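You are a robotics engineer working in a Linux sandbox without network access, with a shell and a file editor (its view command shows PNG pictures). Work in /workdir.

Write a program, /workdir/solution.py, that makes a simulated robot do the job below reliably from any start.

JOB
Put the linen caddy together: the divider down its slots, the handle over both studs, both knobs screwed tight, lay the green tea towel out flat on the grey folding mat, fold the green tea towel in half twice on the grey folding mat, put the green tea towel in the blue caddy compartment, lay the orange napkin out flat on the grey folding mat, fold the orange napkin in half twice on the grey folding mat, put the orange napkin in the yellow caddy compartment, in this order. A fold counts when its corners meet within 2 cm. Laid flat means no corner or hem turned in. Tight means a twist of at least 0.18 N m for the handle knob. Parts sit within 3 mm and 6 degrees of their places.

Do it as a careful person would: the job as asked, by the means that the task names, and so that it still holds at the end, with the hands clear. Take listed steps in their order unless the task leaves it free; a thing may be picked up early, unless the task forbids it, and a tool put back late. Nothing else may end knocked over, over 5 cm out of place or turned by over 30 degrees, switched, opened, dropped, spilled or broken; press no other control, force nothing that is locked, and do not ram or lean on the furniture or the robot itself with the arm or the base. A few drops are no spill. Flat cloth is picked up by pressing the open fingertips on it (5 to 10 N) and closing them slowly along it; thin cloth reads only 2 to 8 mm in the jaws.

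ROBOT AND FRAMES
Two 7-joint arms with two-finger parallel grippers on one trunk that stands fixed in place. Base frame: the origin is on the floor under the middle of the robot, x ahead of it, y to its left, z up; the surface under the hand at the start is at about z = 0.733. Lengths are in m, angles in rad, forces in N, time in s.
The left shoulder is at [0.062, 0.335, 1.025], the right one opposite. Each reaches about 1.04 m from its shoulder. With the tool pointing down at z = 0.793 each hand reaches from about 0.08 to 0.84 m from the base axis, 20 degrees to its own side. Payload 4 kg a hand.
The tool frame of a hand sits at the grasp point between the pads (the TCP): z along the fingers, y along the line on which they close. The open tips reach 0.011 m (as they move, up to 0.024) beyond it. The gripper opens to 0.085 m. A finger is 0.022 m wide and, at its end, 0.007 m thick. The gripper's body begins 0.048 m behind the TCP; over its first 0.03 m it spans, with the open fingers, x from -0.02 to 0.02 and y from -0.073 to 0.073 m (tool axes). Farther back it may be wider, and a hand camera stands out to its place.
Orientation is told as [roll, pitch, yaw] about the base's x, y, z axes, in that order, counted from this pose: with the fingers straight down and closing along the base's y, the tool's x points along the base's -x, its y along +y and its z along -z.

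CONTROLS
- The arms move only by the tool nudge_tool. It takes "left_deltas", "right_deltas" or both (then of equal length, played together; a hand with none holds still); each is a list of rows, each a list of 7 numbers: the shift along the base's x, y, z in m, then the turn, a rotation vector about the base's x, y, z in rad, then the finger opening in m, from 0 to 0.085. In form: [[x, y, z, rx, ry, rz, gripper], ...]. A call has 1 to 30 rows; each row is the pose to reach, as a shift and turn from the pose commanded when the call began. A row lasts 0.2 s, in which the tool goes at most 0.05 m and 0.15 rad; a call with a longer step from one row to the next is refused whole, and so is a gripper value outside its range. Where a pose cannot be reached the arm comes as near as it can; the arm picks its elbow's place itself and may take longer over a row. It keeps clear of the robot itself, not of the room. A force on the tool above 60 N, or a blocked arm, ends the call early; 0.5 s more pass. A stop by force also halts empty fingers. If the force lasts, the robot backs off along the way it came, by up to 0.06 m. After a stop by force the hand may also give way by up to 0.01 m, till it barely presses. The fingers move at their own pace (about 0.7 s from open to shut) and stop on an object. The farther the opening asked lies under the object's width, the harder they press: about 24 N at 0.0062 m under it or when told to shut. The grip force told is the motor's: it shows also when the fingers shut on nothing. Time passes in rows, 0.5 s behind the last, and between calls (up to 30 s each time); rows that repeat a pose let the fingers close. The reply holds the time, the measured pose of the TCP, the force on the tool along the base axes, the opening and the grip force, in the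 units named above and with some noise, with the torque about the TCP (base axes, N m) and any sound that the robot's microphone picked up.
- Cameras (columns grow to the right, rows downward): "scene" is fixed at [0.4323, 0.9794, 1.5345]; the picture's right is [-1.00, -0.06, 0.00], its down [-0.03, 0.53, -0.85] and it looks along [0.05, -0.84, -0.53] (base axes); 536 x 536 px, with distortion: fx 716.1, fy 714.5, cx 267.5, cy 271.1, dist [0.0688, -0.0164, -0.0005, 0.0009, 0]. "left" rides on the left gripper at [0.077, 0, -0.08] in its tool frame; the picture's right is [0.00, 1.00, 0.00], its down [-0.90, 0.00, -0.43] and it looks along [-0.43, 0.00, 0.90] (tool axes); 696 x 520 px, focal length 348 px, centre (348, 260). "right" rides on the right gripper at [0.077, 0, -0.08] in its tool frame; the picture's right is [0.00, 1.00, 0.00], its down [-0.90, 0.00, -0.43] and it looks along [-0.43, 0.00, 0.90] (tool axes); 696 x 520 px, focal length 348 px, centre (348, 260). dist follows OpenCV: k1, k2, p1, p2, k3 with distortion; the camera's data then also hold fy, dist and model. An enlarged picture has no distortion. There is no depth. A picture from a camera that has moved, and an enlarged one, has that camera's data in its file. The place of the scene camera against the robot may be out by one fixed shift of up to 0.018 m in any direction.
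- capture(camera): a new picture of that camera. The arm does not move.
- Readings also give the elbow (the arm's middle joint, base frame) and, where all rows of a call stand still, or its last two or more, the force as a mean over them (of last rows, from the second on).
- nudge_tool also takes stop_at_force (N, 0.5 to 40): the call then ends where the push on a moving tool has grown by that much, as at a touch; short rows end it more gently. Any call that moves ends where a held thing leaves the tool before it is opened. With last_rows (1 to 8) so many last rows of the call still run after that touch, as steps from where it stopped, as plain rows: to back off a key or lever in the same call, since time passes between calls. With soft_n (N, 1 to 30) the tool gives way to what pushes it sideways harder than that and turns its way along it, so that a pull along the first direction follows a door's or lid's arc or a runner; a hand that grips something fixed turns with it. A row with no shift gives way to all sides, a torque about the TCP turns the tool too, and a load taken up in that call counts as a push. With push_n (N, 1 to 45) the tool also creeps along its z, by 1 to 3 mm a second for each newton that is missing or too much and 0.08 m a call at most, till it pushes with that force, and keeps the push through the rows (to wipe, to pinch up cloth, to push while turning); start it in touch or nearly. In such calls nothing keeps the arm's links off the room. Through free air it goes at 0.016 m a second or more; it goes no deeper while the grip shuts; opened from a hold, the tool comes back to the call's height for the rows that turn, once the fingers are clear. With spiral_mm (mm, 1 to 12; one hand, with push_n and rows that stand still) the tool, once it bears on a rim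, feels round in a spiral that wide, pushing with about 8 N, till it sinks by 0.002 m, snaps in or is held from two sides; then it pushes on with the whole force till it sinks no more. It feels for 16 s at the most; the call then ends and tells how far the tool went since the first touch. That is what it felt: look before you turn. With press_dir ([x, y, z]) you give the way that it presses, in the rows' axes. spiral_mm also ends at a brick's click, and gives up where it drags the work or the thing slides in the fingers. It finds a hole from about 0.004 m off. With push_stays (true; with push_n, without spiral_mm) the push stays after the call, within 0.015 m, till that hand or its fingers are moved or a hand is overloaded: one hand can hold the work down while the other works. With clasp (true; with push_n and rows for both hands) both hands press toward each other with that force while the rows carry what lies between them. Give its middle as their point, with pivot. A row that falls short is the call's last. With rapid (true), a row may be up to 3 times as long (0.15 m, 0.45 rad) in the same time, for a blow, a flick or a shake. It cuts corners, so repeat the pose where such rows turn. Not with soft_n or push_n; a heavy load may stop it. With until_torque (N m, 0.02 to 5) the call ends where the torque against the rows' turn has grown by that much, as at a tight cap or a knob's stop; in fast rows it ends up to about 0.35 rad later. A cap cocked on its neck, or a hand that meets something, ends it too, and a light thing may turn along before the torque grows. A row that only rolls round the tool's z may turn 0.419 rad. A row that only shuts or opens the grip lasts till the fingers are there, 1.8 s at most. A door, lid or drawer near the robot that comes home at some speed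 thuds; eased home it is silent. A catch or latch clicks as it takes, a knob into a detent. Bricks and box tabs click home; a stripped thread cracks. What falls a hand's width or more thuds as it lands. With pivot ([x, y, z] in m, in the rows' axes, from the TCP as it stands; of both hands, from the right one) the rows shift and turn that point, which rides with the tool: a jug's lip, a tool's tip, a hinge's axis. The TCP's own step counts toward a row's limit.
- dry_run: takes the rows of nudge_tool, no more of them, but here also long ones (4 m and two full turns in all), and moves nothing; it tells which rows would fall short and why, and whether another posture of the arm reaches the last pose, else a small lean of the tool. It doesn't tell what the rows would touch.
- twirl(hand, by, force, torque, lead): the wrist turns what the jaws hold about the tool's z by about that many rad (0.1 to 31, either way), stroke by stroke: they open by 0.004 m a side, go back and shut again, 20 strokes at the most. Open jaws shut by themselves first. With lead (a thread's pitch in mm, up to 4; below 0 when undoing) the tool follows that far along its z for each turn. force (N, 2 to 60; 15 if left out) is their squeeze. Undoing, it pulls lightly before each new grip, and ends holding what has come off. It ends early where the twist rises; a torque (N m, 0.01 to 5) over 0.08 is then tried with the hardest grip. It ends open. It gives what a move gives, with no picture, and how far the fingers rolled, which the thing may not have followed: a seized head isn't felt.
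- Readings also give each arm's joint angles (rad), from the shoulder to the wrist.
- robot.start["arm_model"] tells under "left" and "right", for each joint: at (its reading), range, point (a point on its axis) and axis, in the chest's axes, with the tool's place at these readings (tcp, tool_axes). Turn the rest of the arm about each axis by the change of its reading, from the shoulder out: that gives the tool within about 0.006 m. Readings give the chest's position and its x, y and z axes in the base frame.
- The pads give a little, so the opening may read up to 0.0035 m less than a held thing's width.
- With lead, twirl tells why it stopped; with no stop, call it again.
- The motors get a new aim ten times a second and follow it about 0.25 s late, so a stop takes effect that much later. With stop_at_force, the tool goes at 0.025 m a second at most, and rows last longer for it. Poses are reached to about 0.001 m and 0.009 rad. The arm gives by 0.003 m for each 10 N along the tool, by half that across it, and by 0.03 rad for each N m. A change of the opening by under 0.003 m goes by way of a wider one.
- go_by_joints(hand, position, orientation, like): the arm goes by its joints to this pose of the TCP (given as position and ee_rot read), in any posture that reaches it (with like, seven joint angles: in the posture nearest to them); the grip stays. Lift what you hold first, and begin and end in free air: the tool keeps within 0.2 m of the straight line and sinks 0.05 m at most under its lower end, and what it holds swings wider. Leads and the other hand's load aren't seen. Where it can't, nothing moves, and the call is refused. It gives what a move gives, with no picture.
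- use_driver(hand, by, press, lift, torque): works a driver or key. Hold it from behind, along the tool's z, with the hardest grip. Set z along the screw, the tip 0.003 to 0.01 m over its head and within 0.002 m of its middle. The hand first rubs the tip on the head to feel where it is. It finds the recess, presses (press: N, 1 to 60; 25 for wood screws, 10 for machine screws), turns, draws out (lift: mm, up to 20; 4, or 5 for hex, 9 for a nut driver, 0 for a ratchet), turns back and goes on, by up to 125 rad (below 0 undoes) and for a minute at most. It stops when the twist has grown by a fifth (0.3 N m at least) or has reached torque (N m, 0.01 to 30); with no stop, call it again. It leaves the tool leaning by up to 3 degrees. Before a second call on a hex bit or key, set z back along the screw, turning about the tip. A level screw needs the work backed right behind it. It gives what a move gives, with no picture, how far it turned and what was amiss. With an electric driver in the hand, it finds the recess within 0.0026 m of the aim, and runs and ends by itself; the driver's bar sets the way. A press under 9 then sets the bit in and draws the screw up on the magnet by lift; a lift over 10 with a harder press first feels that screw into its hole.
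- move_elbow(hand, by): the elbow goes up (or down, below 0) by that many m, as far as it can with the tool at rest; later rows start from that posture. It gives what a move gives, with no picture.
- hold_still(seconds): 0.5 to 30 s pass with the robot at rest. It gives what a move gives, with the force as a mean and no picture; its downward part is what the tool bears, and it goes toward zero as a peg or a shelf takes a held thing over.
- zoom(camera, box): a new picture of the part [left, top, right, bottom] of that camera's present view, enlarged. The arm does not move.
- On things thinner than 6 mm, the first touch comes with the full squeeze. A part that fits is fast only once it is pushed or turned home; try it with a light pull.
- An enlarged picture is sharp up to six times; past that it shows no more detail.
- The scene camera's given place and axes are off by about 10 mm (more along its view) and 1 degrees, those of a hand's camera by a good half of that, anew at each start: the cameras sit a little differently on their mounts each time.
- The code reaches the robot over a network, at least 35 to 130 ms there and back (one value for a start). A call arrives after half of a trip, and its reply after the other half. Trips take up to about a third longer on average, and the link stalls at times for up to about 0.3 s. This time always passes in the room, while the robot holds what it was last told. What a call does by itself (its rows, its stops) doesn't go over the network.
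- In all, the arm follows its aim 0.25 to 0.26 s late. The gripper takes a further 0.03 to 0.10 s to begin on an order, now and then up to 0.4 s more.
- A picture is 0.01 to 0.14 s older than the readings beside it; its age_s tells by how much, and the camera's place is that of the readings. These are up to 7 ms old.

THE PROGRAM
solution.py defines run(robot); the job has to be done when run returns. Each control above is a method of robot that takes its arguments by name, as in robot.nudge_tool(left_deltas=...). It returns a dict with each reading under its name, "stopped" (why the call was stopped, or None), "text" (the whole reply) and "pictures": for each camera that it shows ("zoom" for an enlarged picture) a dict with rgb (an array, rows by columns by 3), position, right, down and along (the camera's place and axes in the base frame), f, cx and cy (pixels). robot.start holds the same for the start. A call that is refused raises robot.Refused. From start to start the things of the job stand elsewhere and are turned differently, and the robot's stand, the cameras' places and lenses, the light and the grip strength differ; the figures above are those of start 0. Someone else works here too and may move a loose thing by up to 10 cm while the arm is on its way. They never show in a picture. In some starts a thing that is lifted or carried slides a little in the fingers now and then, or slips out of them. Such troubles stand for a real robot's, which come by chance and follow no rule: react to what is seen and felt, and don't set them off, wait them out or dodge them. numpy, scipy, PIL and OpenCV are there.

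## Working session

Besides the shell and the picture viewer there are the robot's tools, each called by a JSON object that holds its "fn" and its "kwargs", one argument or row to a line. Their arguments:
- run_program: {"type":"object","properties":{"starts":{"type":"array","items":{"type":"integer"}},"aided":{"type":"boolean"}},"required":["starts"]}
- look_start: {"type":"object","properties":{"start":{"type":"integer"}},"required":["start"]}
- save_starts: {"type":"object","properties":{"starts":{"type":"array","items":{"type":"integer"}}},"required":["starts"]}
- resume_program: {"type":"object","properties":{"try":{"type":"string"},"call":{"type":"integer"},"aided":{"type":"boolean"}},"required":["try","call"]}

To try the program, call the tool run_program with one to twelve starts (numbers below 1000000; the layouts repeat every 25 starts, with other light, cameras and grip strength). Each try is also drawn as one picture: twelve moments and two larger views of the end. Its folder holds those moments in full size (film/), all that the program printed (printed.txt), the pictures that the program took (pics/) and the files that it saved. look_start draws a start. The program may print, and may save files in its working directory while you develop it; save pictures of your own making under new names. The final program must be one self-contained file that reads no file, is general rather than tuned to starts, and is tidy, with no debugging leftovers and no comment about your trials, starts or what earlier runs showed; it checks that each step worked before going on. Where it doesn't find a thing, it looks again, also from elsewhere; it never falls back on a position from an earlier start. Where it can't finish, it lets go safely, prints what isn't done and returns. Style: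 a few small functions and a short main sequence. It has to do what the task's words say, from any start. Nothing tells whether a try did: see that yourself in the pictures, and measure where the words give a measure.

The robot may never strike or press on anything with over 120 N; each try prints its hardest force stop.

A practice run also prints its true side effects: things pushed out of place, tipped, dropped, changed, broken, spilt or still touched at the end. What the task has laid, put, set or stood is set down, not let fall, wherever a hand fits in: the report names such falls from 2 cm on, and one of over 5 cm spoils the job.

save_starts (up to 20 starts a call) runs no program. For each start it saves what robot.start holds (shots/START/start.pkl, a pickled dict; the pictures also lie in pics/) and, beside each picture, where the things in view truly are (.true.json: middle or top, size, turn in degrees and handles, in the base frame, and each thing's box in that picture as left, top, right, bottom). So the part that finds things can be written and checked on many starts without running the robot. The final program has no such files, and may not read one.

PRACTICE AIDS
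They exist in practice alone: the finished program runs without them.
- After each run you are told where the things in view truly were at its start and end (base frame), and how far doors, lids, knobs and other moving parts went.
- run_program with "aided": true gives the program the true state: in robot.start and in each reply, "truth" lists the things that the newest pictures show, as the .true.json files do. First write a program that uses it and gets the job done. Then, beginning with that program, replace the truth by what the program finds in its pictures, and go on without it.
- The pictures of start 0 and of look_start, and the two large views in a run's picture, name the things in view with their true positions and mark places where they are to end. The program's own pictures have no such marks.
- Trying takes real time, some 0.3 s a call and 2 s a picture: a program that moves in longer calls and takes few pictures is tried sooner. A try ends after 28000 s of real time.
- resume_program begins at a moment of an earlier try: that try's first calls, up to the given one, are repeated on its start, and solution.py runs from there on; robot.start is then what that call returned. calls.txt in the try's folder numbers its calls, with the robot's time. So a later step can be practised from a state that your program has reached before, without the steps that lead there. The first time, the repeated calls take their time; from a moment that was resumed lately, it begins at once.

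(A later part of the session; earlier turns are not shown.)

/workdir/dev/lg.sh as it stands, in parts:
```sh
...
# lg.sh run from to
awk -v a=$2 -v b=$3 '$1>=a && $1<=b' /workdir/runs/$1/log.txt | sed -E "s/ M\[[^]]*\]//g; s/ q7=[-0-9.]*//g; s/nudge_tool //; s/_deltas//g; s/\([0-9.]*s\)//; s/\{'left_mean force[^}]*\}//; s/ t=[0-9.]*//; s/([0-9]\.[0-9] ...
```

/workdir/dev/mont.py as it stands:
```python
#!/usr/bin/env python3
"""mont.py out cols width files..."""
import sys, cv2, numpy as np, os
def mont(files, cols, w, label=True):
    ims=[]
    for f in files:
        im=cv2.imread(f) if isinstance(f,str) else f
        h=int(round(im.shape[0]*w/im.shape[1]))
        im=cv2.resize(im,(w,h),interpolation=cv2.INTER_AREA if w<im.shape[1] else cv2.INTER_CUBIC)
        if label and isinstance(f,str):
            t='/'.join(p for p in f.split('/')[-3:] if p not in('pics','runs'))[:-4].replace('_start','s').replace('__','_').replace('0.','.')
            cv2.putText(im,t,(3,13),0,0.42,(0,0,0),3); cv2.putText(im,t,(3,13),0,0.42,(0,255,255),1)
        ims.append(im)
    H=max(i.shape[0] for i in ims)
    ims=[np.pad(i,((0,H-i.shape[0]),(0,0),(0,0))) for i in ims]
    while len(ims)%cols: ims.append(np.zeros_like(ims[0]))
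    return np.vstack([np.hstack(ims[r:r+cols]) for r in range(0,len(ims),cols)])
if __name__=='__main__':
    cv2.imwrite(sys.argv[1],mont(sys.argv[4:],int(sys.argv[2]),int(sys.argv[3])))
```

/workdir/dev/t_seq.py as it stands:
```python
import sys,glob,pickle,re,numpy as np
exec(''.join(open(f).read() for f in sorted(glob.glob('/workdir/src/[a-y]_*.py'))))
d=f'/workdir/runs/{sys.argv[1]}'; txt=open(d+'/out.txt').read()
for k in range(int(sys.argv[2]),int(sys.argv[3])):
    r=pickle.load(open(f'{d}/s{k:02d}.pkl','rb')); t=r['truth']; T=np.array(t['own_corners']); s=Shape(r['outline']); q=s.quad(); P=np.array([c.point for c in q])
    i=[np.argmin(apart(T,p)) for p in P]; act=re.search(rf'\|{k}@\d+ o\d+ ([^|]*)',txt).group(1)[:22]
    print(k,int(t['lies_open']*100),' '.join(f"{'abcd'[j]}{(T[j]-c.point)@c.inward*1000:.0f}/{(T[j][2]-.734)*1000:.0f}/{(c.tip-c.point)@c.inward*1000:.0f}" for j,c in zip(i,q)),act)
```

View /workdir/view/a.png

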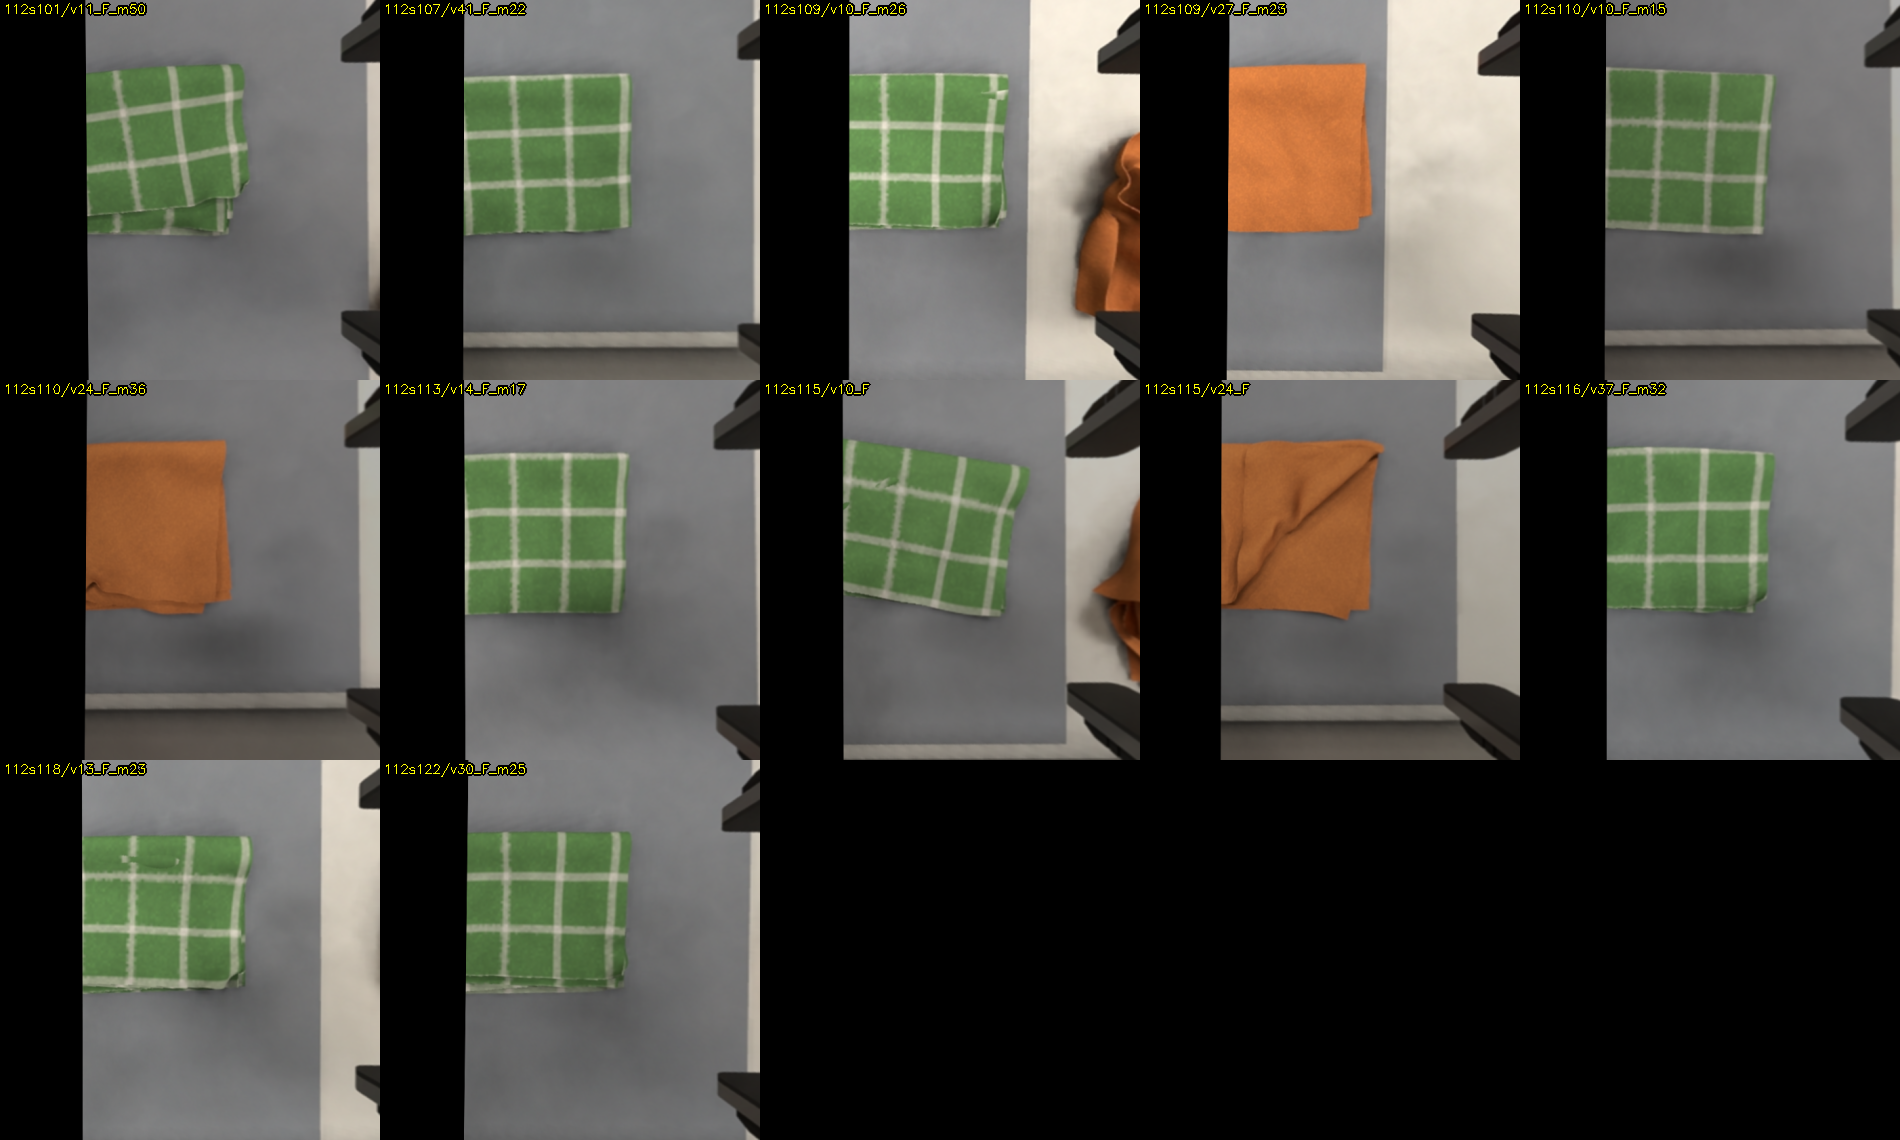

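```bash
cd /workdir && cat dev/util.py | head -60; sed -n 365,380p runs/112_start101/log.txt | cut -c1-420
```

```text
import time, numpy as np
np.set_printoptions(precision=4, suppress=True, linewidth=200)
class Log:
    """wraps robot; logs each call compactly"""
    def __init__(self, robot, level=1):
        self._r=robot; self.start=robot.start; self.Refused=robot.Refused; self.n=0; self.level=level
        self.truth={}; self._upd(robot.start); self.f=open('log.txt','w'); self.t0=time.time(); self.t=0
    def _upd(self,r):
        k=0
        for t in r.get('truth') or []:
            n=t['name']
            if n=='handle knob': n+=str(k); k+=1
            self.truth[n]=t
    def __getattr__(self,name):
        fn=getattr(self._r,name)
        def f(**a):
            t=time.time()
            try: r=fn(**a)
            except self.Refused as e:
                self.n+=1; print(self.n,name,'REFUSED',e,file=self.f,flush=True); raise
            self.n+=1; self._upd(r); self.t=r.get('t',self.t)
            hs=[h for h in('left','right') if h+'_deltas' in a or a.get('hand')==h]
            o={k:(len(v) if 'deltas' in k else (np.round(v,3).tolist() if not isinstance(v,(str,bool)) else v)) for k,v in a.items()}
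            s=f"{self.n} t={self.t} ({time.time()-t:.1f}s) {name} {o}"
            for h in hs:
                if h+'_position' in r: s+=f" | {h[0].upper()} p{r[h+'_position']} r{r[h+'_ee_rot']} F{r[h+'_contact_force']} M{r[h+'_moment']} o{r[h+'_opening']} g{r[h+'_grasp_force']} q7={r[h+'_joint angles'][6]}"
            std=('stopped','text','t','truth','pictures','taken','chest position','chest axes')
            ex={k:v for k,v in r.items() if k not in std and not any(k==h+'_'+w for h in('left','right') for w in('position','ee_rot','contact_force','moment','opening','grasp_force','joint angles','elbow')) and 'joints allow' not in k}
            if r['stopped']: s+=f" STOP:{r['stopped']}"
            if ex and name!='zoom': s+=f" {ex}"
            print(s.replace(', ',','),file=self.f,flush=True)
            return r
        return f
    def note(self,*a):
        print(f'[{self.n} t={self.t}]',*a); print('#',*a,file=self.f,flush=True)
364 t=812.5 (2.5s) nudge_tool {'right_deltas': 3,'left_deltas': 3} | L p[0.4742,-0.1349,0.785] r[-1.087,0.0,1.264] F[1.0,0.8,0.4] M[-0.02,-0.01,0.0] o0.0839 g0.0 q7=1.45 | R p[0.4285,-0.2155,0.7926] r[-0.607,-0.005,3.082] F[0.2,-0.3,0.5] M[-0.03,-0.02,0.01] o0.0022 g21.4 q7=0.241
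365 t=813.6 (2.4s) nudge_tool {'left_deltas': 3,'right_deltas': 3} | L p[0.4716,-0.1087,0.7841] r[-1.078,0.008,1.25] F[0.3,0.2,-0.8] M[0.0,0.0,-0.03] o0.0839 g0.1 q7=1.354 | R p[0.4283,-0.2212,0.7768] r[-0.607,-0.005,3.082] F[0.3,-1.0,0.8] M[-0.04,-0.03,0.01] o0.0022 g20.3 q7=0.262
366 t=817.2 (6.3s) nudge_tool {'left_deltas': 15} | L p[0.4479,-0.1215,0.7842] r[-1.075,-0.005,0.246] F[-0.8,-0.5,0.5] M[0.0,0.0,0.02] o0.0839 g0.1 q7=1.251
367 t=819.4 (5.0s) nudge_tool {'left_deltas': 8} | L p[0.4406,-0.0936,0.7581] r[-1.081,0.002,0.246] F[0.0,-1.1,4.1] M[0.23,0.06,0.04] o0.0021 g20.7 q7=1.337
368 t=819.4 (1.0s) capture {'camera': 'left'}
369 t=819.4 (0.7s) zoom {'camera': 'left','box': [125,78,567,520]}
370 t=823.2 (11.8s) nudge_tool {'left_deltas': 12} | L p[0.4411,-0.0916,0.7571] r[-1.068,-0.002,0.248] F[-0.9,0.4,5.9] M[0.5,0.24,0.1] o0.0021 g20.7 q7=1.222
371 t=829.3 (16.7s) nudge_tool {'left_deltas': 25,'right_deltas': 25} | L p[0.7118,-0.112,0.7669] r[1.063,0.096,2.89] F[0.1,0.5,0.2] M[-0.02,-0.01,0.0] o0.0021 g20.9 q7=-2.909 | R p[0.7196,-0.2337,0.7641] r[0.607,-0.002,-0.05] F[0.0,-0.4,3.0] M[0.03,0.02,0.01] o0.0022 g21.0 q7=-2.684 {'left hand out of reach,approached as far as the arm can': 'row 25 (row 25: joint 4 at its end (1 is at the shoulder); short by 0.011 
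372 t=830.5 (2.5s) nudge_tool {'left_deltas': 3} | L p[0.7088,-0.1178,0.7781] r[1.064,0.096,2.89] F[-0.3,-0.8,0.6] M[0.03,0.02,-0.01] o0.0239 g0.1 q7=-2.834
373 t=832.5 (4.1s) nudge_tool {'left_deltas': 7} | L p[0.7126,-0.0726,0.8365] r[1.061,0.091,2.89] F[-0.7,0.3,-0.9] M[-0.05,0.02,-0.02] o0.0239 g0.0 q7=-2.761
374 t=833.5 (1.9s) nudge_tool {'right_deltas': 1} | R p[0.7192,-0.234,0.7637] r[0.608,-0.002,-0.059] F[1.3,-0.9,-0.4] M[0.01,-0.01,0.0] o0.0119 g0.0 q7=-2.684 {'left_mean force': [0.16,-0.09,-0.29],'right_mean force': [-0.14,-0.23,0.17]}
375 t=835.2 (2.9s) nudge_tool {'right_deltas': 2} | R p[0.7188,-0.2663,0.8126] r[0.609,0.002,-0.058] F[-0.8,-0.9,0.3] M[0.0,0.0,0.01] o0.0119 g0.1 q7=-2.71
376 t=838.2 (1.4s) nudge_tool {'left_deltas': 10} | L p[0.4983,-0.0797,0.9613] r[0.585,0.862,3.113] F[-0.7,0.0,-1.1] M[0.01,-0.05,0.01] o0.0239 g0.0 q7=-1.433
377 t=846.4 (3.8s) go_by_joints {'hand': 'left','position': [0.36,0.46,1.12],'like': [-0.409,0.6,0.0,1.7,0.0,0.5,0.714],'orientation': [0.0,0.0,2.836]} | L p[0.36,0.4602,1.1203] r[0.0,-0.002,2.836] F[-0.6,0.6,0.0] M[0.02,0.03,-0.02] o0.0239 g0.0 q7=0.723
378 t=853.1 (2.8s) nudge_tool {'right_deltas': 30} | R p[0.6611,-0.19,1.1593] r[-0.049,0.178,3.139] F[-0.1,-0.8,-0.1] M[-0.02,-0.02,-0.02] o0.0849 g0.1 q7=-0.244
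379 t=853.1 (0.7s) capture {'camera': 'right'}
```

```bash
cd /workdir && python3 dev/mont.py view/a.png 6 320 $(ls runs/112_start*/v*lc.png)
```

```text
(no output)
```

View /workdir/view/a.png

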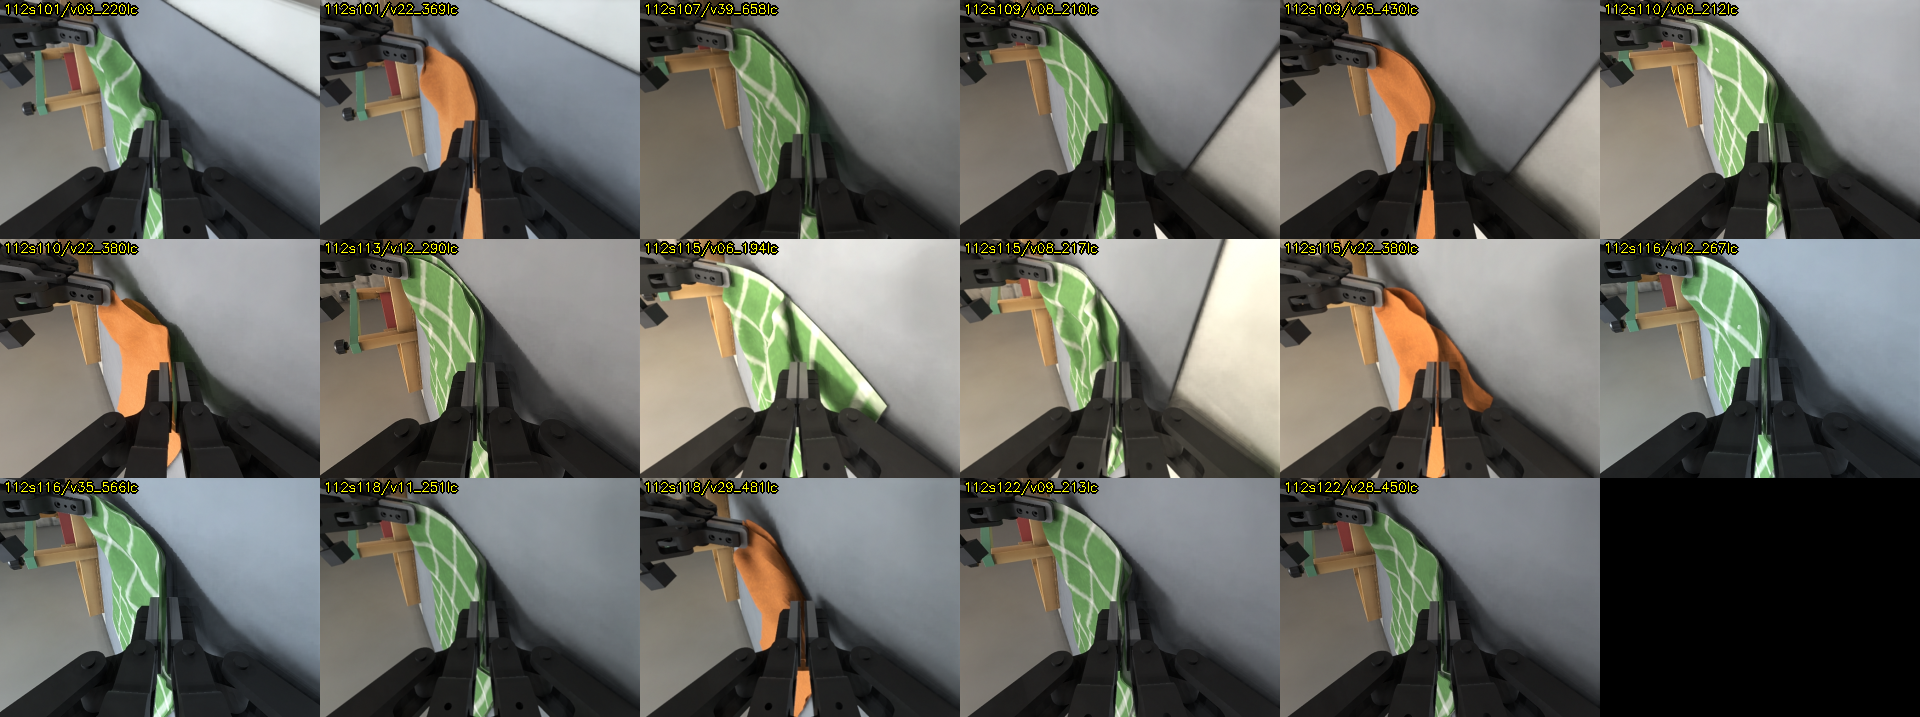

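```bash
cd /workdir && sed -n 154,173p runs/112_start102/log.txt | sed -E 's/ M\[[^]]*\]//g; s/\([0-9.]+s\) //; s/nudge_tool //' | cut -c1-330; echo; sed -n '147,152p;183,184p;197,205p' runs/112_start111/log.txt | sed -E 's/ M\[[^]]*\]//g; s/\([0-9.]+s\) //; s/nudge_tool //' | cut -c1-360; cat runs/112_start111/out.txt | cut -c300-1800
```

```text
153 t=353.1 {'left_deltas': 6,'right_deltas': 6} | L p[0.2786,0.0029,1.1685] r[0.002,0.783,1.574] F[0.0,-0.4,0.2] o0.0016 g20.4 q7=1.508 | R p[0.2782,-0.2698,1.1695] r[0.005,-0.785,1.569] F[0.8,-0.5,0.6] o0.0017 g16.0 q7=-1.077
154 t=359.2 {'left_deltas': 23,'right_deltas': 23} | L p[0.7393,-0.013,0.7825] r[-0.046,0.138,2.358] F[0.6,-1.0,-0.5] o0.0016 g19.6 q7=0.353 | R p[0.7422,-0.2541,0.7833] r[0.0,-0.002,0.782] F[-0.6,0.4,1.0] o0.0017 g15.7 q7=-2.162
155 t=360.4 {'left_deltas': 1,'right_deltas': 1} | L p[0.7393,-0.013,0.7827] r[-0.046,0.138,2.358] F[-0.3,-0.3,0.8] o0.0453 g0.0 q7=0.353 | R p[0.7423,-0.2539,0.7834] r[-0.002,-0.001,0.783] F[-0.2,-0.1,-0.9] o0.045 g0.0 q7=-2.162 {'left_mean force': [0.11,0.05,0.33],'right_mean force': [0.2,0.26,-0.1]}
156 t=361.5 {'left_deltas': 2,'right_deltas': 2} | L p[0.7322,-0.0085,0.8423] r[-0.046,0.138,2.358] F[0.1,-0.7,-0.6] o0.0453 g0.1 q7=0.353 | R p[0.7427,-0.2553,0.8437] r[-0.002,-0.002,0.782] F[-0.7,-0.5,-0.5] o0.045 g0.0 q7=-2.197
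157 t=366.2 {'left_deltas': 17} | L p[0.36,0.4591,1.118] r[-0.002,-0.002,2.356] F[-0.1,0.2,0.7] o0.0453 g0.0 q7=1.204
158 t=371.5 {'right_deltas': 20} | R p[0.6208,-0.1371,1.1513] r[-0.038,0.096,3.142] F[-0.2,-0.2,-0.6] o0.085 g0.0 q7=-0.171
159 t=371.5 capture {'camera': 'right'}
160 t=376.6 {'right_deltas': 18} | R p[0.7925,-0.257,0.8819] r[-0.061,-0.135,1.141] F[-38.1,-20.7,-6.6] o0.0458 g0.0 q7=-1.899 STOP:stopped in row 18 (right hand): the force on the tool passed its limit at 61 N (the readings are from after the stop); the commanded pose is now the measured one {'right hand out of reach,approached
161 t=378.1 {'left_deltas': 1,'right_deltas': 1} | L p[0.3596,0.4595,1.1181] r[-0.004,-0.002,2.356] F[-1.2,-0.3,0.5] o0.0453 g0.1 q7=1.208 | R p[0.7941,-0.2554,0.8821] r[-0.072,-0.145,1.129] F[-38.9,-16.0,-4.9] o0.0436 g0.1 q7=-1.895 {'left_mean force': [0.04,-0.05,0.04],'right_mean force': [-38.42,-16.63,-5.36],'stops so far': 
162 t=379.9 {'left_deltas': 2,'right_deltas': 2} | L p[0.3605,0.4592,1.1779] r[-0.002,-0.002,2.356] F[-0.6,-0.1,-0.4] o0.0453 g0.1 q7=1.208 | R p[0.783,-0.269,0.9406] r[-0.028,-0.114,1.113] F[-0.2,0.1,1.2] o0.0448 g0.1 q7=-2.087 {'stops so far': '1,the hardest at 61 N'}
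163 t=384.0 {'right_deltas': 16} | R p[0.6353,-0.1837,1.153] r[-0.019,0.08,-3.142] F[-1.3,-0.3,-0.5] o0.0849 g0.1 q7=-0.108 {'stops so far': '1,the hardest at 61 N'}
164 t=384.0 capture {'camera': 'right'}
165 t=389.1 {'right_deltas': 18} | R p[0.7972,-0.2403,0.8912] r[-0.09,-0.208,1.15] F[-44.4,-20.2,-6.8] o0.0448 g0.0 q7=-1.847 STOP:stopped in row 18 (right hand): the force on the tool passed its limit at 60 N (the readings are from after the stop); the commanded pose is now the measured one {'right hand out of reach,approached 
166 t=390.6 {'left_deltas': 1,'right_deltas': 1} | L p[0.3593,0.4595,1.1784] r[-0.004,-0.002,2.356] F[0.5,0.3,-0.7] o0.0453 g0.1 q7=1.21 | R p[0.7989,-0.2401,0.8902] r[-0.11,-0.224,1.165] F[-40.5,-19.6,-6.0] o0.0454 g0.0 q7=-1.81 {'left_mean force': [0.03,-0.01,-0.2],'right_mean force': [-40.49,-18.73,-6.38],'stops so far': '2,t
167 t=391.6 {'left_deltas': 2,'right_deltas': 2} | L p[0.3615,0.459,1.2357] r[-0.002,-0.002,2.356] F[0.8,0.1,-1.3] o0.0453 g0.0 q7=1.222 | R p[0.7843,-0.2566,0.9409] r[-0.052,-0.185,1.133] F[-0.1,1.1,-5.2] o0.0454 g0.0 q7=-1.913 {'stops so far': '2,the hardest at 61 N'}
168 t=395.4 {'right_deltas': 16} | R p[0.6333,-0.1845,1.1584] r[-0.024,0.081,-3.131] F[-0.1,0.0,0.2] o0.0851 g0.0 q7=-0.108 {'stops so far': '2,the hardest at 61 N'}
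169 t=395.4 capture {'camera': 'right'}
170 t=400.5 {'right_deltas': 18} | R p[0.7913,-0.2562,0.8766] r[-0.026,-0.162,1.122] F[-40.6,-18.3,-2.9] o0.0593 g2.3 q7=-1.92 STOP:stopped in row 18 (right hand): the force on the tool passed its limit at 62 N (the readings are from after the stop); the commanded pose is now the measured one {'right hand out of reach,approached
171 t=401.3 {'left_deltas': 1,'right_deltas': 1} | L p[0.3593,0.4593,1.2374] r[-0.004,-0.002,2.356] F[-0.1,-0.3,-1.1] o0.0453 g0.1 q7=1.225 | R p[0.7925,-0.2546,0.8821] r[-0.026,-0.169,1.098] F[-37.2,-8.0,-5.1] o0.0443 g0.1 q7=-1.948 {'left_mean force': [-0.11,-0.09,-0.25],'right_mean force': [-37.7,-10.92,-5.16],'stops so far':
172 t=403.4 {'left_deltas': 2,'right_deltas': 2} | L p[0.3608,0.4599,1.2788] r[-0.002,-0.002,2.356] F[-0.8,-0.7,-0.1] o0.0453 g0.0 q7=1.232 | R p[0.7795,-0.2759,0.8567] r[0.058,-0.091,1.066] F[0.4,0.5,-4.1] o0.0455 g0.0 q7=-2.114 STOP:stopped in row 2 (right hand): the arm was blocked; the commanded pose is now the measured one 

146 t=256.5 {'left_deltas': 5,'right_deltas': 5} | L p[0.6279,-0.0523,0.9518] r[0.058,0.012,2.555] F[-0.2,-1.0,-0.2] o0.0022 g32.1 q7=-0.066 | R p[0.6922,-0.3639,0.9538] r[0.048,0.002,0.297] F[0.0,0.0,-0.2] o0.0024 g32.3 q7=-2.592
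147 t=260.3 {'left_deltas': 15,'right_deltas': 15} | L p[0.391,-0.0946,1.1992] r[0.0,0.783,1.576] F[-0.2,-0.3,-0.7] o0.0022 g32.1 q7=0.829 | R p[0.3903,-0.4342,1.2007] r[0.007,-0.789,1.565] F[0.7,0.3,-1.0] o0.0024 g31.7 q7=-1.042
148 t=265.5 {'left_deltas': 30,'right_deltas': 30,'stop_at_force': 1.2} | L p[0.391,-0.0295,1.199] r[0.002,0.785,1.578] F[-0.1,-1.3,0.0] o0.0022 g32.1 q7=1.0 | R p[0.3903,-0.4339,1.2006] r[0.007,-0.789,1.565] F[-0.2,1.0,-0.4] o0.0024 g31.8 q7=-1.042 STOP:stopped in row 24 (right hand): the force on the tool changed by as much as was asked; the commanded pose
149 t=267.9 {'left_deltas': 9,'right_deltas': 9} | L p[0.2997,-0.0422,1.0558] r[0.003,0.785,1.571] F[0.2,0.7,0.4] o0.0022 g31.8 q7=1.176 | R p[0.2986,-0.4405,1.0557] r[0.0,-0.784,1.569] F[1.0,0.3,0.5] o0.0024 g32.0 q7=-0.6
150 t=272.2 {'left_deltas': 18,'right_deltas': 18} | L p[0.651,-0.0599,0.7813] r[-0.001,0.003,2.353] F[-0.6,-1.5,-0.4] o0.0022 g31.8 q7=0.229 | R p[0.6482,-0.4106,0.7828] r[0.003,-0.002,0.787] F[-0.7,-0.1,-0.1] o0.0024 g31.4 q7=-2.018
151 t=273.5 {'left_deltas': 1,'right_deltas': 1} | L p[0.6511,-0.0592,0.7815] r[-0.003,0.003,2.353] F[-0.1,-0.1,-0.4] o0.0453 g0.1 q7=0.23 | R p[0.648,-0.4102,0.7825] r[0.005,-0.004,0.789] F[-0.7,-1.1,-0.3] o0.0451 g0.0 q7=-2.016 {'left_mean force': [-0.14,0.03,0.13],'right_mean force': [-0.15,0.0,0.16]}
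182 t=353.3 {'push_n': 6,'right_deltas': 9} | R p[0.6756,-0.0776,0.7594] r[0.049,-0.005,2.463] F[1.6,0.3,4.3] o0.0024 g32.0 q7=-1.112
183 t=355.0 {'left_deltas': 5,'right_deltas': 5} | L p[0.4427,-0.1164,0.8138] r[0.058,-0.004,-2.544] F[0.1,-0.1,0.5] o0.0018 g27.8 q7=-1.183 | R p[0.675,-0.0778,0.8348] r[0.045,0.004,2.461] F[-0.5,0.2,0.1] o0.0024 g31.8 q7=-1.11 {'left hand out of reach,approached as far as the arm can': 'row 2 (row 2: the arm would meet the other arm; short by 0.022 m and 0
196 t=394.8 {'push_n': 4,'right_deltas': 17} | R p[0.7524,-0.3422,0.7578] r[-0.291,-0.049,0.719] F[-0.6,1.2,3.6] o0.0855 g0.9 q7=-2.22
197 t=395.5 {'right_deltas': 1} | R p[0.751,-0.3418,0.7709] r[-0.291,-0.049,0.719] F[-0.8,0.1,-0.9] o0.0851 g0.0 q7=-2.222
198 t=397.3 {'right_deltas': 6} | R p[0.7302,-0.3184,0.7643] r[0.0,-0.052,0.71] F[0.0,0.0,0.0] o0.0002 g25.9 q7=-2.164
199 t=400.4 {'right_deltas': 11} | R p[0.7498,-0.3513,0.7687] r[0.016,-0.019,0.756] F[-2.9,-1.0,1.9] o0.0002 g26.2 q7=-2.147 STOP:stopped in row 11 (right hand): the arm was blocked (hand on something outside); the commanded pose is now the measured one {'stops so far': 1,'stopped in row 11 (right hand)': 'the arm was blocked (hand on something outside); the
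200 t=401.5 {'left_deltas': 1,'right_deltas': 1} | L p[0.3596,0.4612,1.12] r[0.0,0.0,2.358] F[-0.2,0.3,-0.3] o0.0452 g0.0 q7=1.218 | R p[0.7428,-0.345,0.7597] r[0.049,-0.007,0.764] F[-10.4,2.9,-5.5] o0.0441 g0.0 q7=-2.145 {'left_mean force': [-0.34,0.02,-0.15],'right_mean force': [-8.16,2.79,-3.14],'stops so far': 1}
201 t=402.5 {'left_deltas': 2,'right_deltas': 2} | L p[0.359,0.4603,1.18] r[-0.002,0.0,2.36] F[-0.4,-1.4,-0.6] o0.0452 g0.1 q7=1.218 | R p[0.743,-0.3502,0.818] r[0.066,-0.005,0.747] F[-13.8,1.2,-8.5] o0.0437 g0.0 q7=-2.182 {'stops so far': 1}
202 t=407.2 {'right_deltas': 21} | R p[0.6581,-0.241,1.1701] r[-0.035,0.1,-3.122] F[-0.3,0.6,-1.1] o0.0851 g0.2 q7=-0.098 {'stops so far': 1}
203 t=407.2 capture {'camera': 'right'}
204 t=411.4 {'right_deltas': 20} | R p[0.7513,-0.3528,0.9517] r[-0.128,-0.148,1.096] F[-4.2,1.9,2.4] o0.0084 g0.1 q7=-1.77 STOP:stopped in row 17 (right hand): the force on the tool passed its limit at 60 N (the readings are from after the stop); the commanded pose is now the measured one {'stops so far': '2,the hardest at 60 N','stopped in row 17 (right han

4 a move was cut short (stopped in row 17 (right hand): the for> |8@208 o91 r1.7 l1.8 t24 <223 a move was cut short (stopped in row 2 (right hand): the arm > <225 a move was cut short (stopped in row 2 (right hand): the arm > <227 a move was cut short (stopped in row 2 (right hand): the arm > |9@232 o98 S24 <240 a move was cut short (stopped in row 7 (left hand): the arm w> |10@245 o95 S12 <253 a move was cut short (stopped in row 5 (left hand): the force> |11@262 o52 l2.7 r2.3 t40 [CADDY 276 [6, 0, 0] lay_by_hem] |12@281 o76 Dr1.9 |13@291 o40 r1.3 l2.0 t49 <306 a move was cut short (stopped in row 15 (right hand): the for> |14@318 o45 Dr3.6 |15@328 o45 l0.2 <333 the pinch took no cloth.>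 |16@338 o45 l2.3 r6.3 t43 <352 a move was cut short (stopped in row 18 (right hand): the arm> |17@361 o45 Dr1.8 |18@371 o40 l1.8 r1.7 t47 <387 a move was cut short (stopped in row 16 (right hand): the for> |19@397 o62 l2.3 r1.5 t42 <413 a move was cut short (stopped in row 2 (right hand): the arm > |20@418 o77 r1.4 l3.3 t37 |21@436 o96 S21 |22@447 o96 S20 |23@458 o97 l1.5 [OOR 464r 3] r-0.3 <467 the pinch took no cloth.> |24@472 o95 S29 |25@483 o95 S28 |26@494 o95 r1.9 l1.3 t36 |27@513 o97 S19 S14 |28@533 o99 l2.4 r1.1 t27 |29@552 o36 Dr6.6 <557 a move was cut short (stopped in row 4 (right hand): the held> <559 the green tea towel does not come to lie flat.> 
```

```bash
cd /workdir && ls runs/112_start102/film; python3 dev/mont.py view/a.png 4 450 $(ls runs/112_start102/film/* | sed -n '4,5p;13,14p') runs/112_start102/v04* runs/112_start111/v0[3,4,6]*
```

```text
00_0s.png
01_49s.png
02_105s.png
03_159s.png
04_258s.png
05_411s.png
06_633s.png
07_828s.png
08_1024s.png
09_1199s.png
10_1479s.png
11_1802s.png
```

View /workdir/view/a.png

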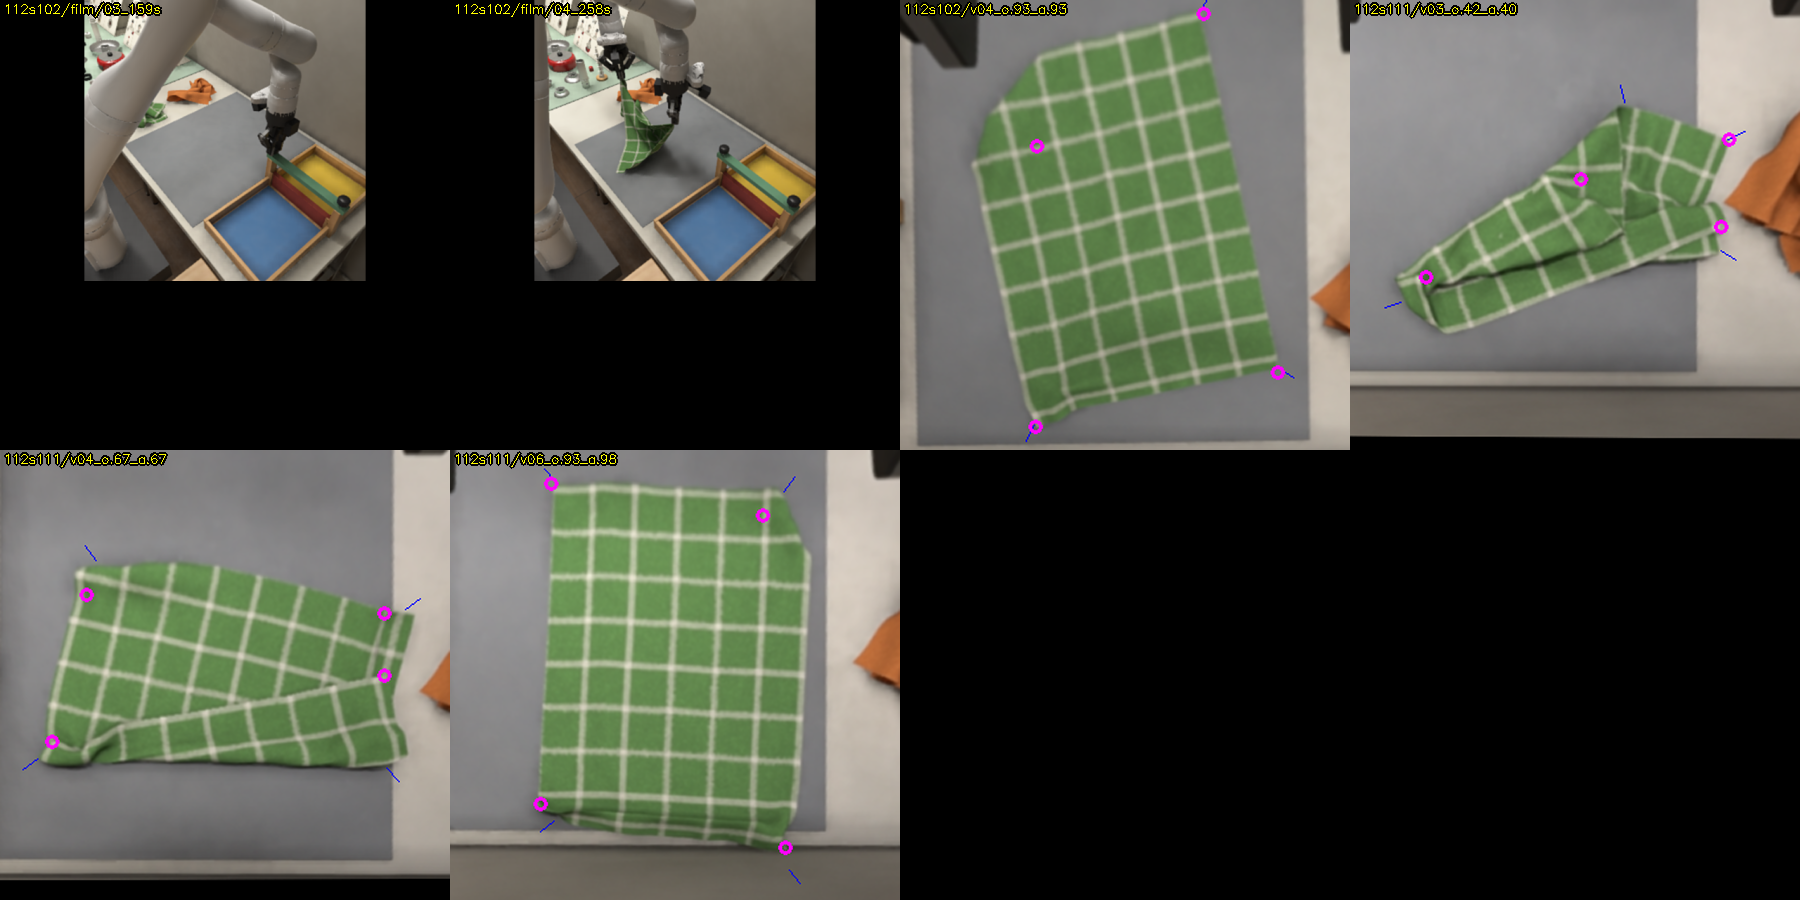

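```bash
cd /workdir && sed -n '161p;166p' runs/112_start102/log.txt | cut -c1-900; echo; grep -h -o "blocked ([^)]*)" runs/1*/log.txt runs/09*/log.txt | sort | uniq -c; grep -h "STOP:.*\(passed its limit\|blocked\)" runs/112_start111/log.txt | sed -E 's/\([0-9.]+s\) //; s/nudge_tool //; s/; the commanded.*//; s/ q7=[-0-9.]*//g' | cut -c1-400; python3 dev/t_seq.py 112_start111 8 20
```

```text
160 t=376.6 (3.3s) nudge_tool {'right_deltas': 18} | R p[0.7925,-0.257,0.8819] r[-0.061,-0.135,1.141] F[-38.1,-20.7,-6.6] M[1.8,-2.58,-2.17] o0.0458 g0.0 q7=-1.899 STOP:stopped in row 18 (right hand): the force on the tool passed its limit at 61 N (the readings are from after the stop); the commanded pose is now the measured one {'right hand out of reach,approached as far as the arm can': 'row 18 (row 18: joint 4 at its end (1 is at the shoulder); short by 0.011 m and 0.017 rad)','stops so far': '1,the hardest at 61 N','stopped in row 18 (right hand)': 'the force on the tool passed its limit at 61 N (the readings are from after the stop); the commanded pose is now the measured one'}
165 t=389.1 (2.6s) nudge_tool {'right_deltas': 18} | R p[0.7972,-0.2403,0.8912] r[-0.09,-0.208,1.15] F[-44.4,-20.2,-6.8] M[1.99,-3.0,-2.96] o0.0448 g0.0 q7=-1.847 STOP:stopped in row 18 (right hand): the force on the tool passed its limit at 60 N (the readings are from after the stop); the commanded pose is now the measured one {'right hand out of reach,approached as far as the arm can': 'row 18 (row 18: joint 4 at its end (1 is at the shoulder); short by 0.009 m and 0.017 rad)','stops so far': '2,the hardest at 61 N','stopped in row 18 (right hand)': 'the force on the tool passed its limit at 60 N (the readings are from after the stop); the commanded pose is now the measured one'}

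     16 blocked (arm near the other arm)
     74 blocked (hand on something outside)
      2 blocked (hand on the other arm)
199 t=400.4 {'right_deltas': 11} | R p[0.7498,-0.3513,0.7687] r[0.016,-0.019,0.756] F[-2.9,-1.0,1.9] M[0.17,-0.14,0.01] o0.0002 g26.2 STOP:stopped in row 11 (right hand): the arm was blocked (hand on something outside)
204 t=411.4 {'right_deltas': 20} | R p[0.7513,-0.3528,0.9517] r[-0.128,-0.148,1.096] F[-4.2,1.9,2.4] M[-0.14,-0.44,-0.04] o0.0084 g0.1 STOP:stopped in row 17 (right hand): the force on the tool passed its limit at 60 N (the readings are from after the stop)
223 t=454.5 {'left_deltas': 2,'right_deltas': 2} | L p[0.7409,-0.0952,0.834] r[-0.075,0.333,2.349] F[0.8,0.9,-0.6] M[0.02,0.06,-0.02] o0.0447 g0.0 | R p[0.7442,-0.3422,0.7866] r[0.0,-0.007,0.738] F[-6.0,2.2,3.6] M[-0.31,-0.43,-0.02] o0.0457 g0.5 STOP:stopped in row 2 (right hand): the arm was blocked (hand on something outside)
225 t=456.4 {'left_deltas': 2,'right_deltas': 2} | L p[0.7295,-0.0885,0.8753] r[-0.077,0.344,2.347] F[0.0,0.1,0.9] M[-0.04,0.03,-0.01] o0.0447 g0.0 | R p[0.7393,-0.3467,0.8152] r[0.037,0.054,0.768] F[-0.1,-0.4,0.5] M[0.03,-0.02,-0.01] o0.0452 g0.0 STOP:stopped in row 2 (right hand): the arm was blocked
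227 t=459.9 {'left_deltas': 2,'right_deltas': 2} | L p[0.725,-0.0865,0.8863] r[-0.075,0.34,2.348] F[0.0,1.1,0.4] M[0.01,0.0,0.0] o0.0447 g0.0 | R p[0.7187,-0.3471,0.8171] r[0.058,0.079,0.763] F[-0.2,0.5,-0.2] M[-0.01,-0.03,0.0] o0.0452 g0.0 STOP:stopped in row 2 (right hand): the arm was blocked (hand on something outside)
240 t=490.2 {'left_deltas': 7} | L p[0.7621,-0.1025,0.7846] r[0.002,0.459,2.238] F[0.4,1.6,0.7] M[0.03,0.01,0.0] o0.0 g25.6 STOP:stopped in row 7 (left hand): the arm was blocked (hand on something outside)
253 t=519.6 {'left_deltas': 5} | L p[0.7568,-0.1041,0.7924] r[0.052,0.449,2.21] F[-4.7,0.2,2.3] M[0.02,-0.32,0.13] o0.0015 g32.5 STOP:stopped in row 5 (left hand): the force on the tool passed its limit at 60 N (the readings are from after the stop)
306 t=664.5 {'left_deltas': 17,'right_deltas': 17} | L p[0.5015,-0.0337,0.8306] r[0.005,0.295,2.23] F[0.0,-0.5,-0.8] M[-0.06,0.0,-0.04] o0.002 g29.7 | R p[0.7583,-0.4325,0.8611] r[-0.007,-0.341,0.901] F[-5.9,1.3,3.8] M[-0.21,-0.48,-0.15] o0.0016 g27.6 STOP:stopped in row 15 (right hand): the force on the tool passed its limit at 60 N (the readings are from after the stop)
352 t=777.1 {'left_deltas': 18,'right_deltas': 18} | L p[0.6171,-0.0388,0.7817] r[-0.004,0.002,2.352] F[-0.8,0.1,0.4] M[-0.04,-0.04,-0.03] o0.0023 g31.1 | R p[0.7497,-0.4202,0.7935] r[0.005,-0.003,0.738] F[-2.5,0.9,0.7] M[-0.06,-0.25,0.03] o0.0021 g31.4 STOP:stopped in row 18 (right hand): the arm was blocked (hand on something outside)
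387 t=877.9 {'left_deltas': 17,'right_deltas': 17} | L p[0.5312,-0.0362,0.8145] r[0.014,0.178,2.281] F[-0.6,0.0,-1.4] M[0.08,-0.04,-0.03] o0.0014 g32.4 | R p[0.7605,-0.4346,0.8386] r[-0.064,-0.26,0.838] F[-1.3,-1.8,-2.8] M[0.24,-0.19,0.06] o0.002 g31.8 STOP:stopped in row 16 (right hand): the force on the tool passed its limit at 61 N (the readings are from after the stop)
413 t=947.2 {'left_deltas': 2,'right_deltas': 2} | L p[0.6234,-0.0394,0.8428] r[0.001,0.002,2.353] F[-0.4,0.2,0.7] M[0.0,-0.02,0.0] o0.0447 g0.0 | R p[0.7431,-0.4252,0.8037] r[0.028,0.014,0.758] F[-0.1,1.0,0.3] M[0.02,0.04,0.03] o0.0451 g0.0 STOP:stopped in row 2 (right hand): the arm was blocked (hand on something outside)
465 t=1062.9 {'right_deltas': 4} | R p[0.7277,-0.0287,0.8456] r[-0.014,0.068,2.227] F[-0.1,-0.2,-0.8] M[-0.03,0.01,0.04] o0.0424 g0.1 STOP:stopped in row 2 (left hand): the arm was blocked (arm near the other arm)
8 91 d54/4/28 c-3/1/5 b38/0/10 a17/-2/2 r1.7 l1.8 t24 <223 a m
9 98 a-0/13/5 b-5/6/1 c4/0/1 d77/2/26 S24 <240 a move was cu
10 95 a1/12/7 b-4/7/1 c7/-3/-1 d60/4/12 S12 <253 a move was cu
11 52 a114/14/-0 d-11/8/-5 d16/8/19 b-5/-2/-1 l2.7 r2.3 t40 [CADDY 2
12 76 b6/8/7 c-5/1/4 d22/9/25 a55/8/6 Dr1.9 
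13 40 a-12/7/-4 c-8/0/0 c173/0/41 b75/26/16 r1.3 l2.0 t49 <306 a m
14 45 a3/14/10 c49/3/-5 c-10/3/-7 b84/-1/3 Dr3.6 
15 45 a-9/12/-6 c29/13/-2 c-4/13/-4 a18/12/-3 l0.2 <333 the pinch to
16 45 a-12/11/-5 c30/13/-3 c-7/13/-5 a16/11/-3 l2.3 r6.3 t43 <352 a m
17 45 a3/0/7 c16/8/-1 c78/8/34 b-5/-3/3 Dr1.8 
18 40 c-12/5/-11 a22/36/10 a121/36/74 d57/14/13 l1.8 r1.7 t47 <387 a m
19 62 c54/0/-4 b0/12/-1 b32/12/-0 d-0/18/-1 l2.3 r1.5 t42 <413 a m
```

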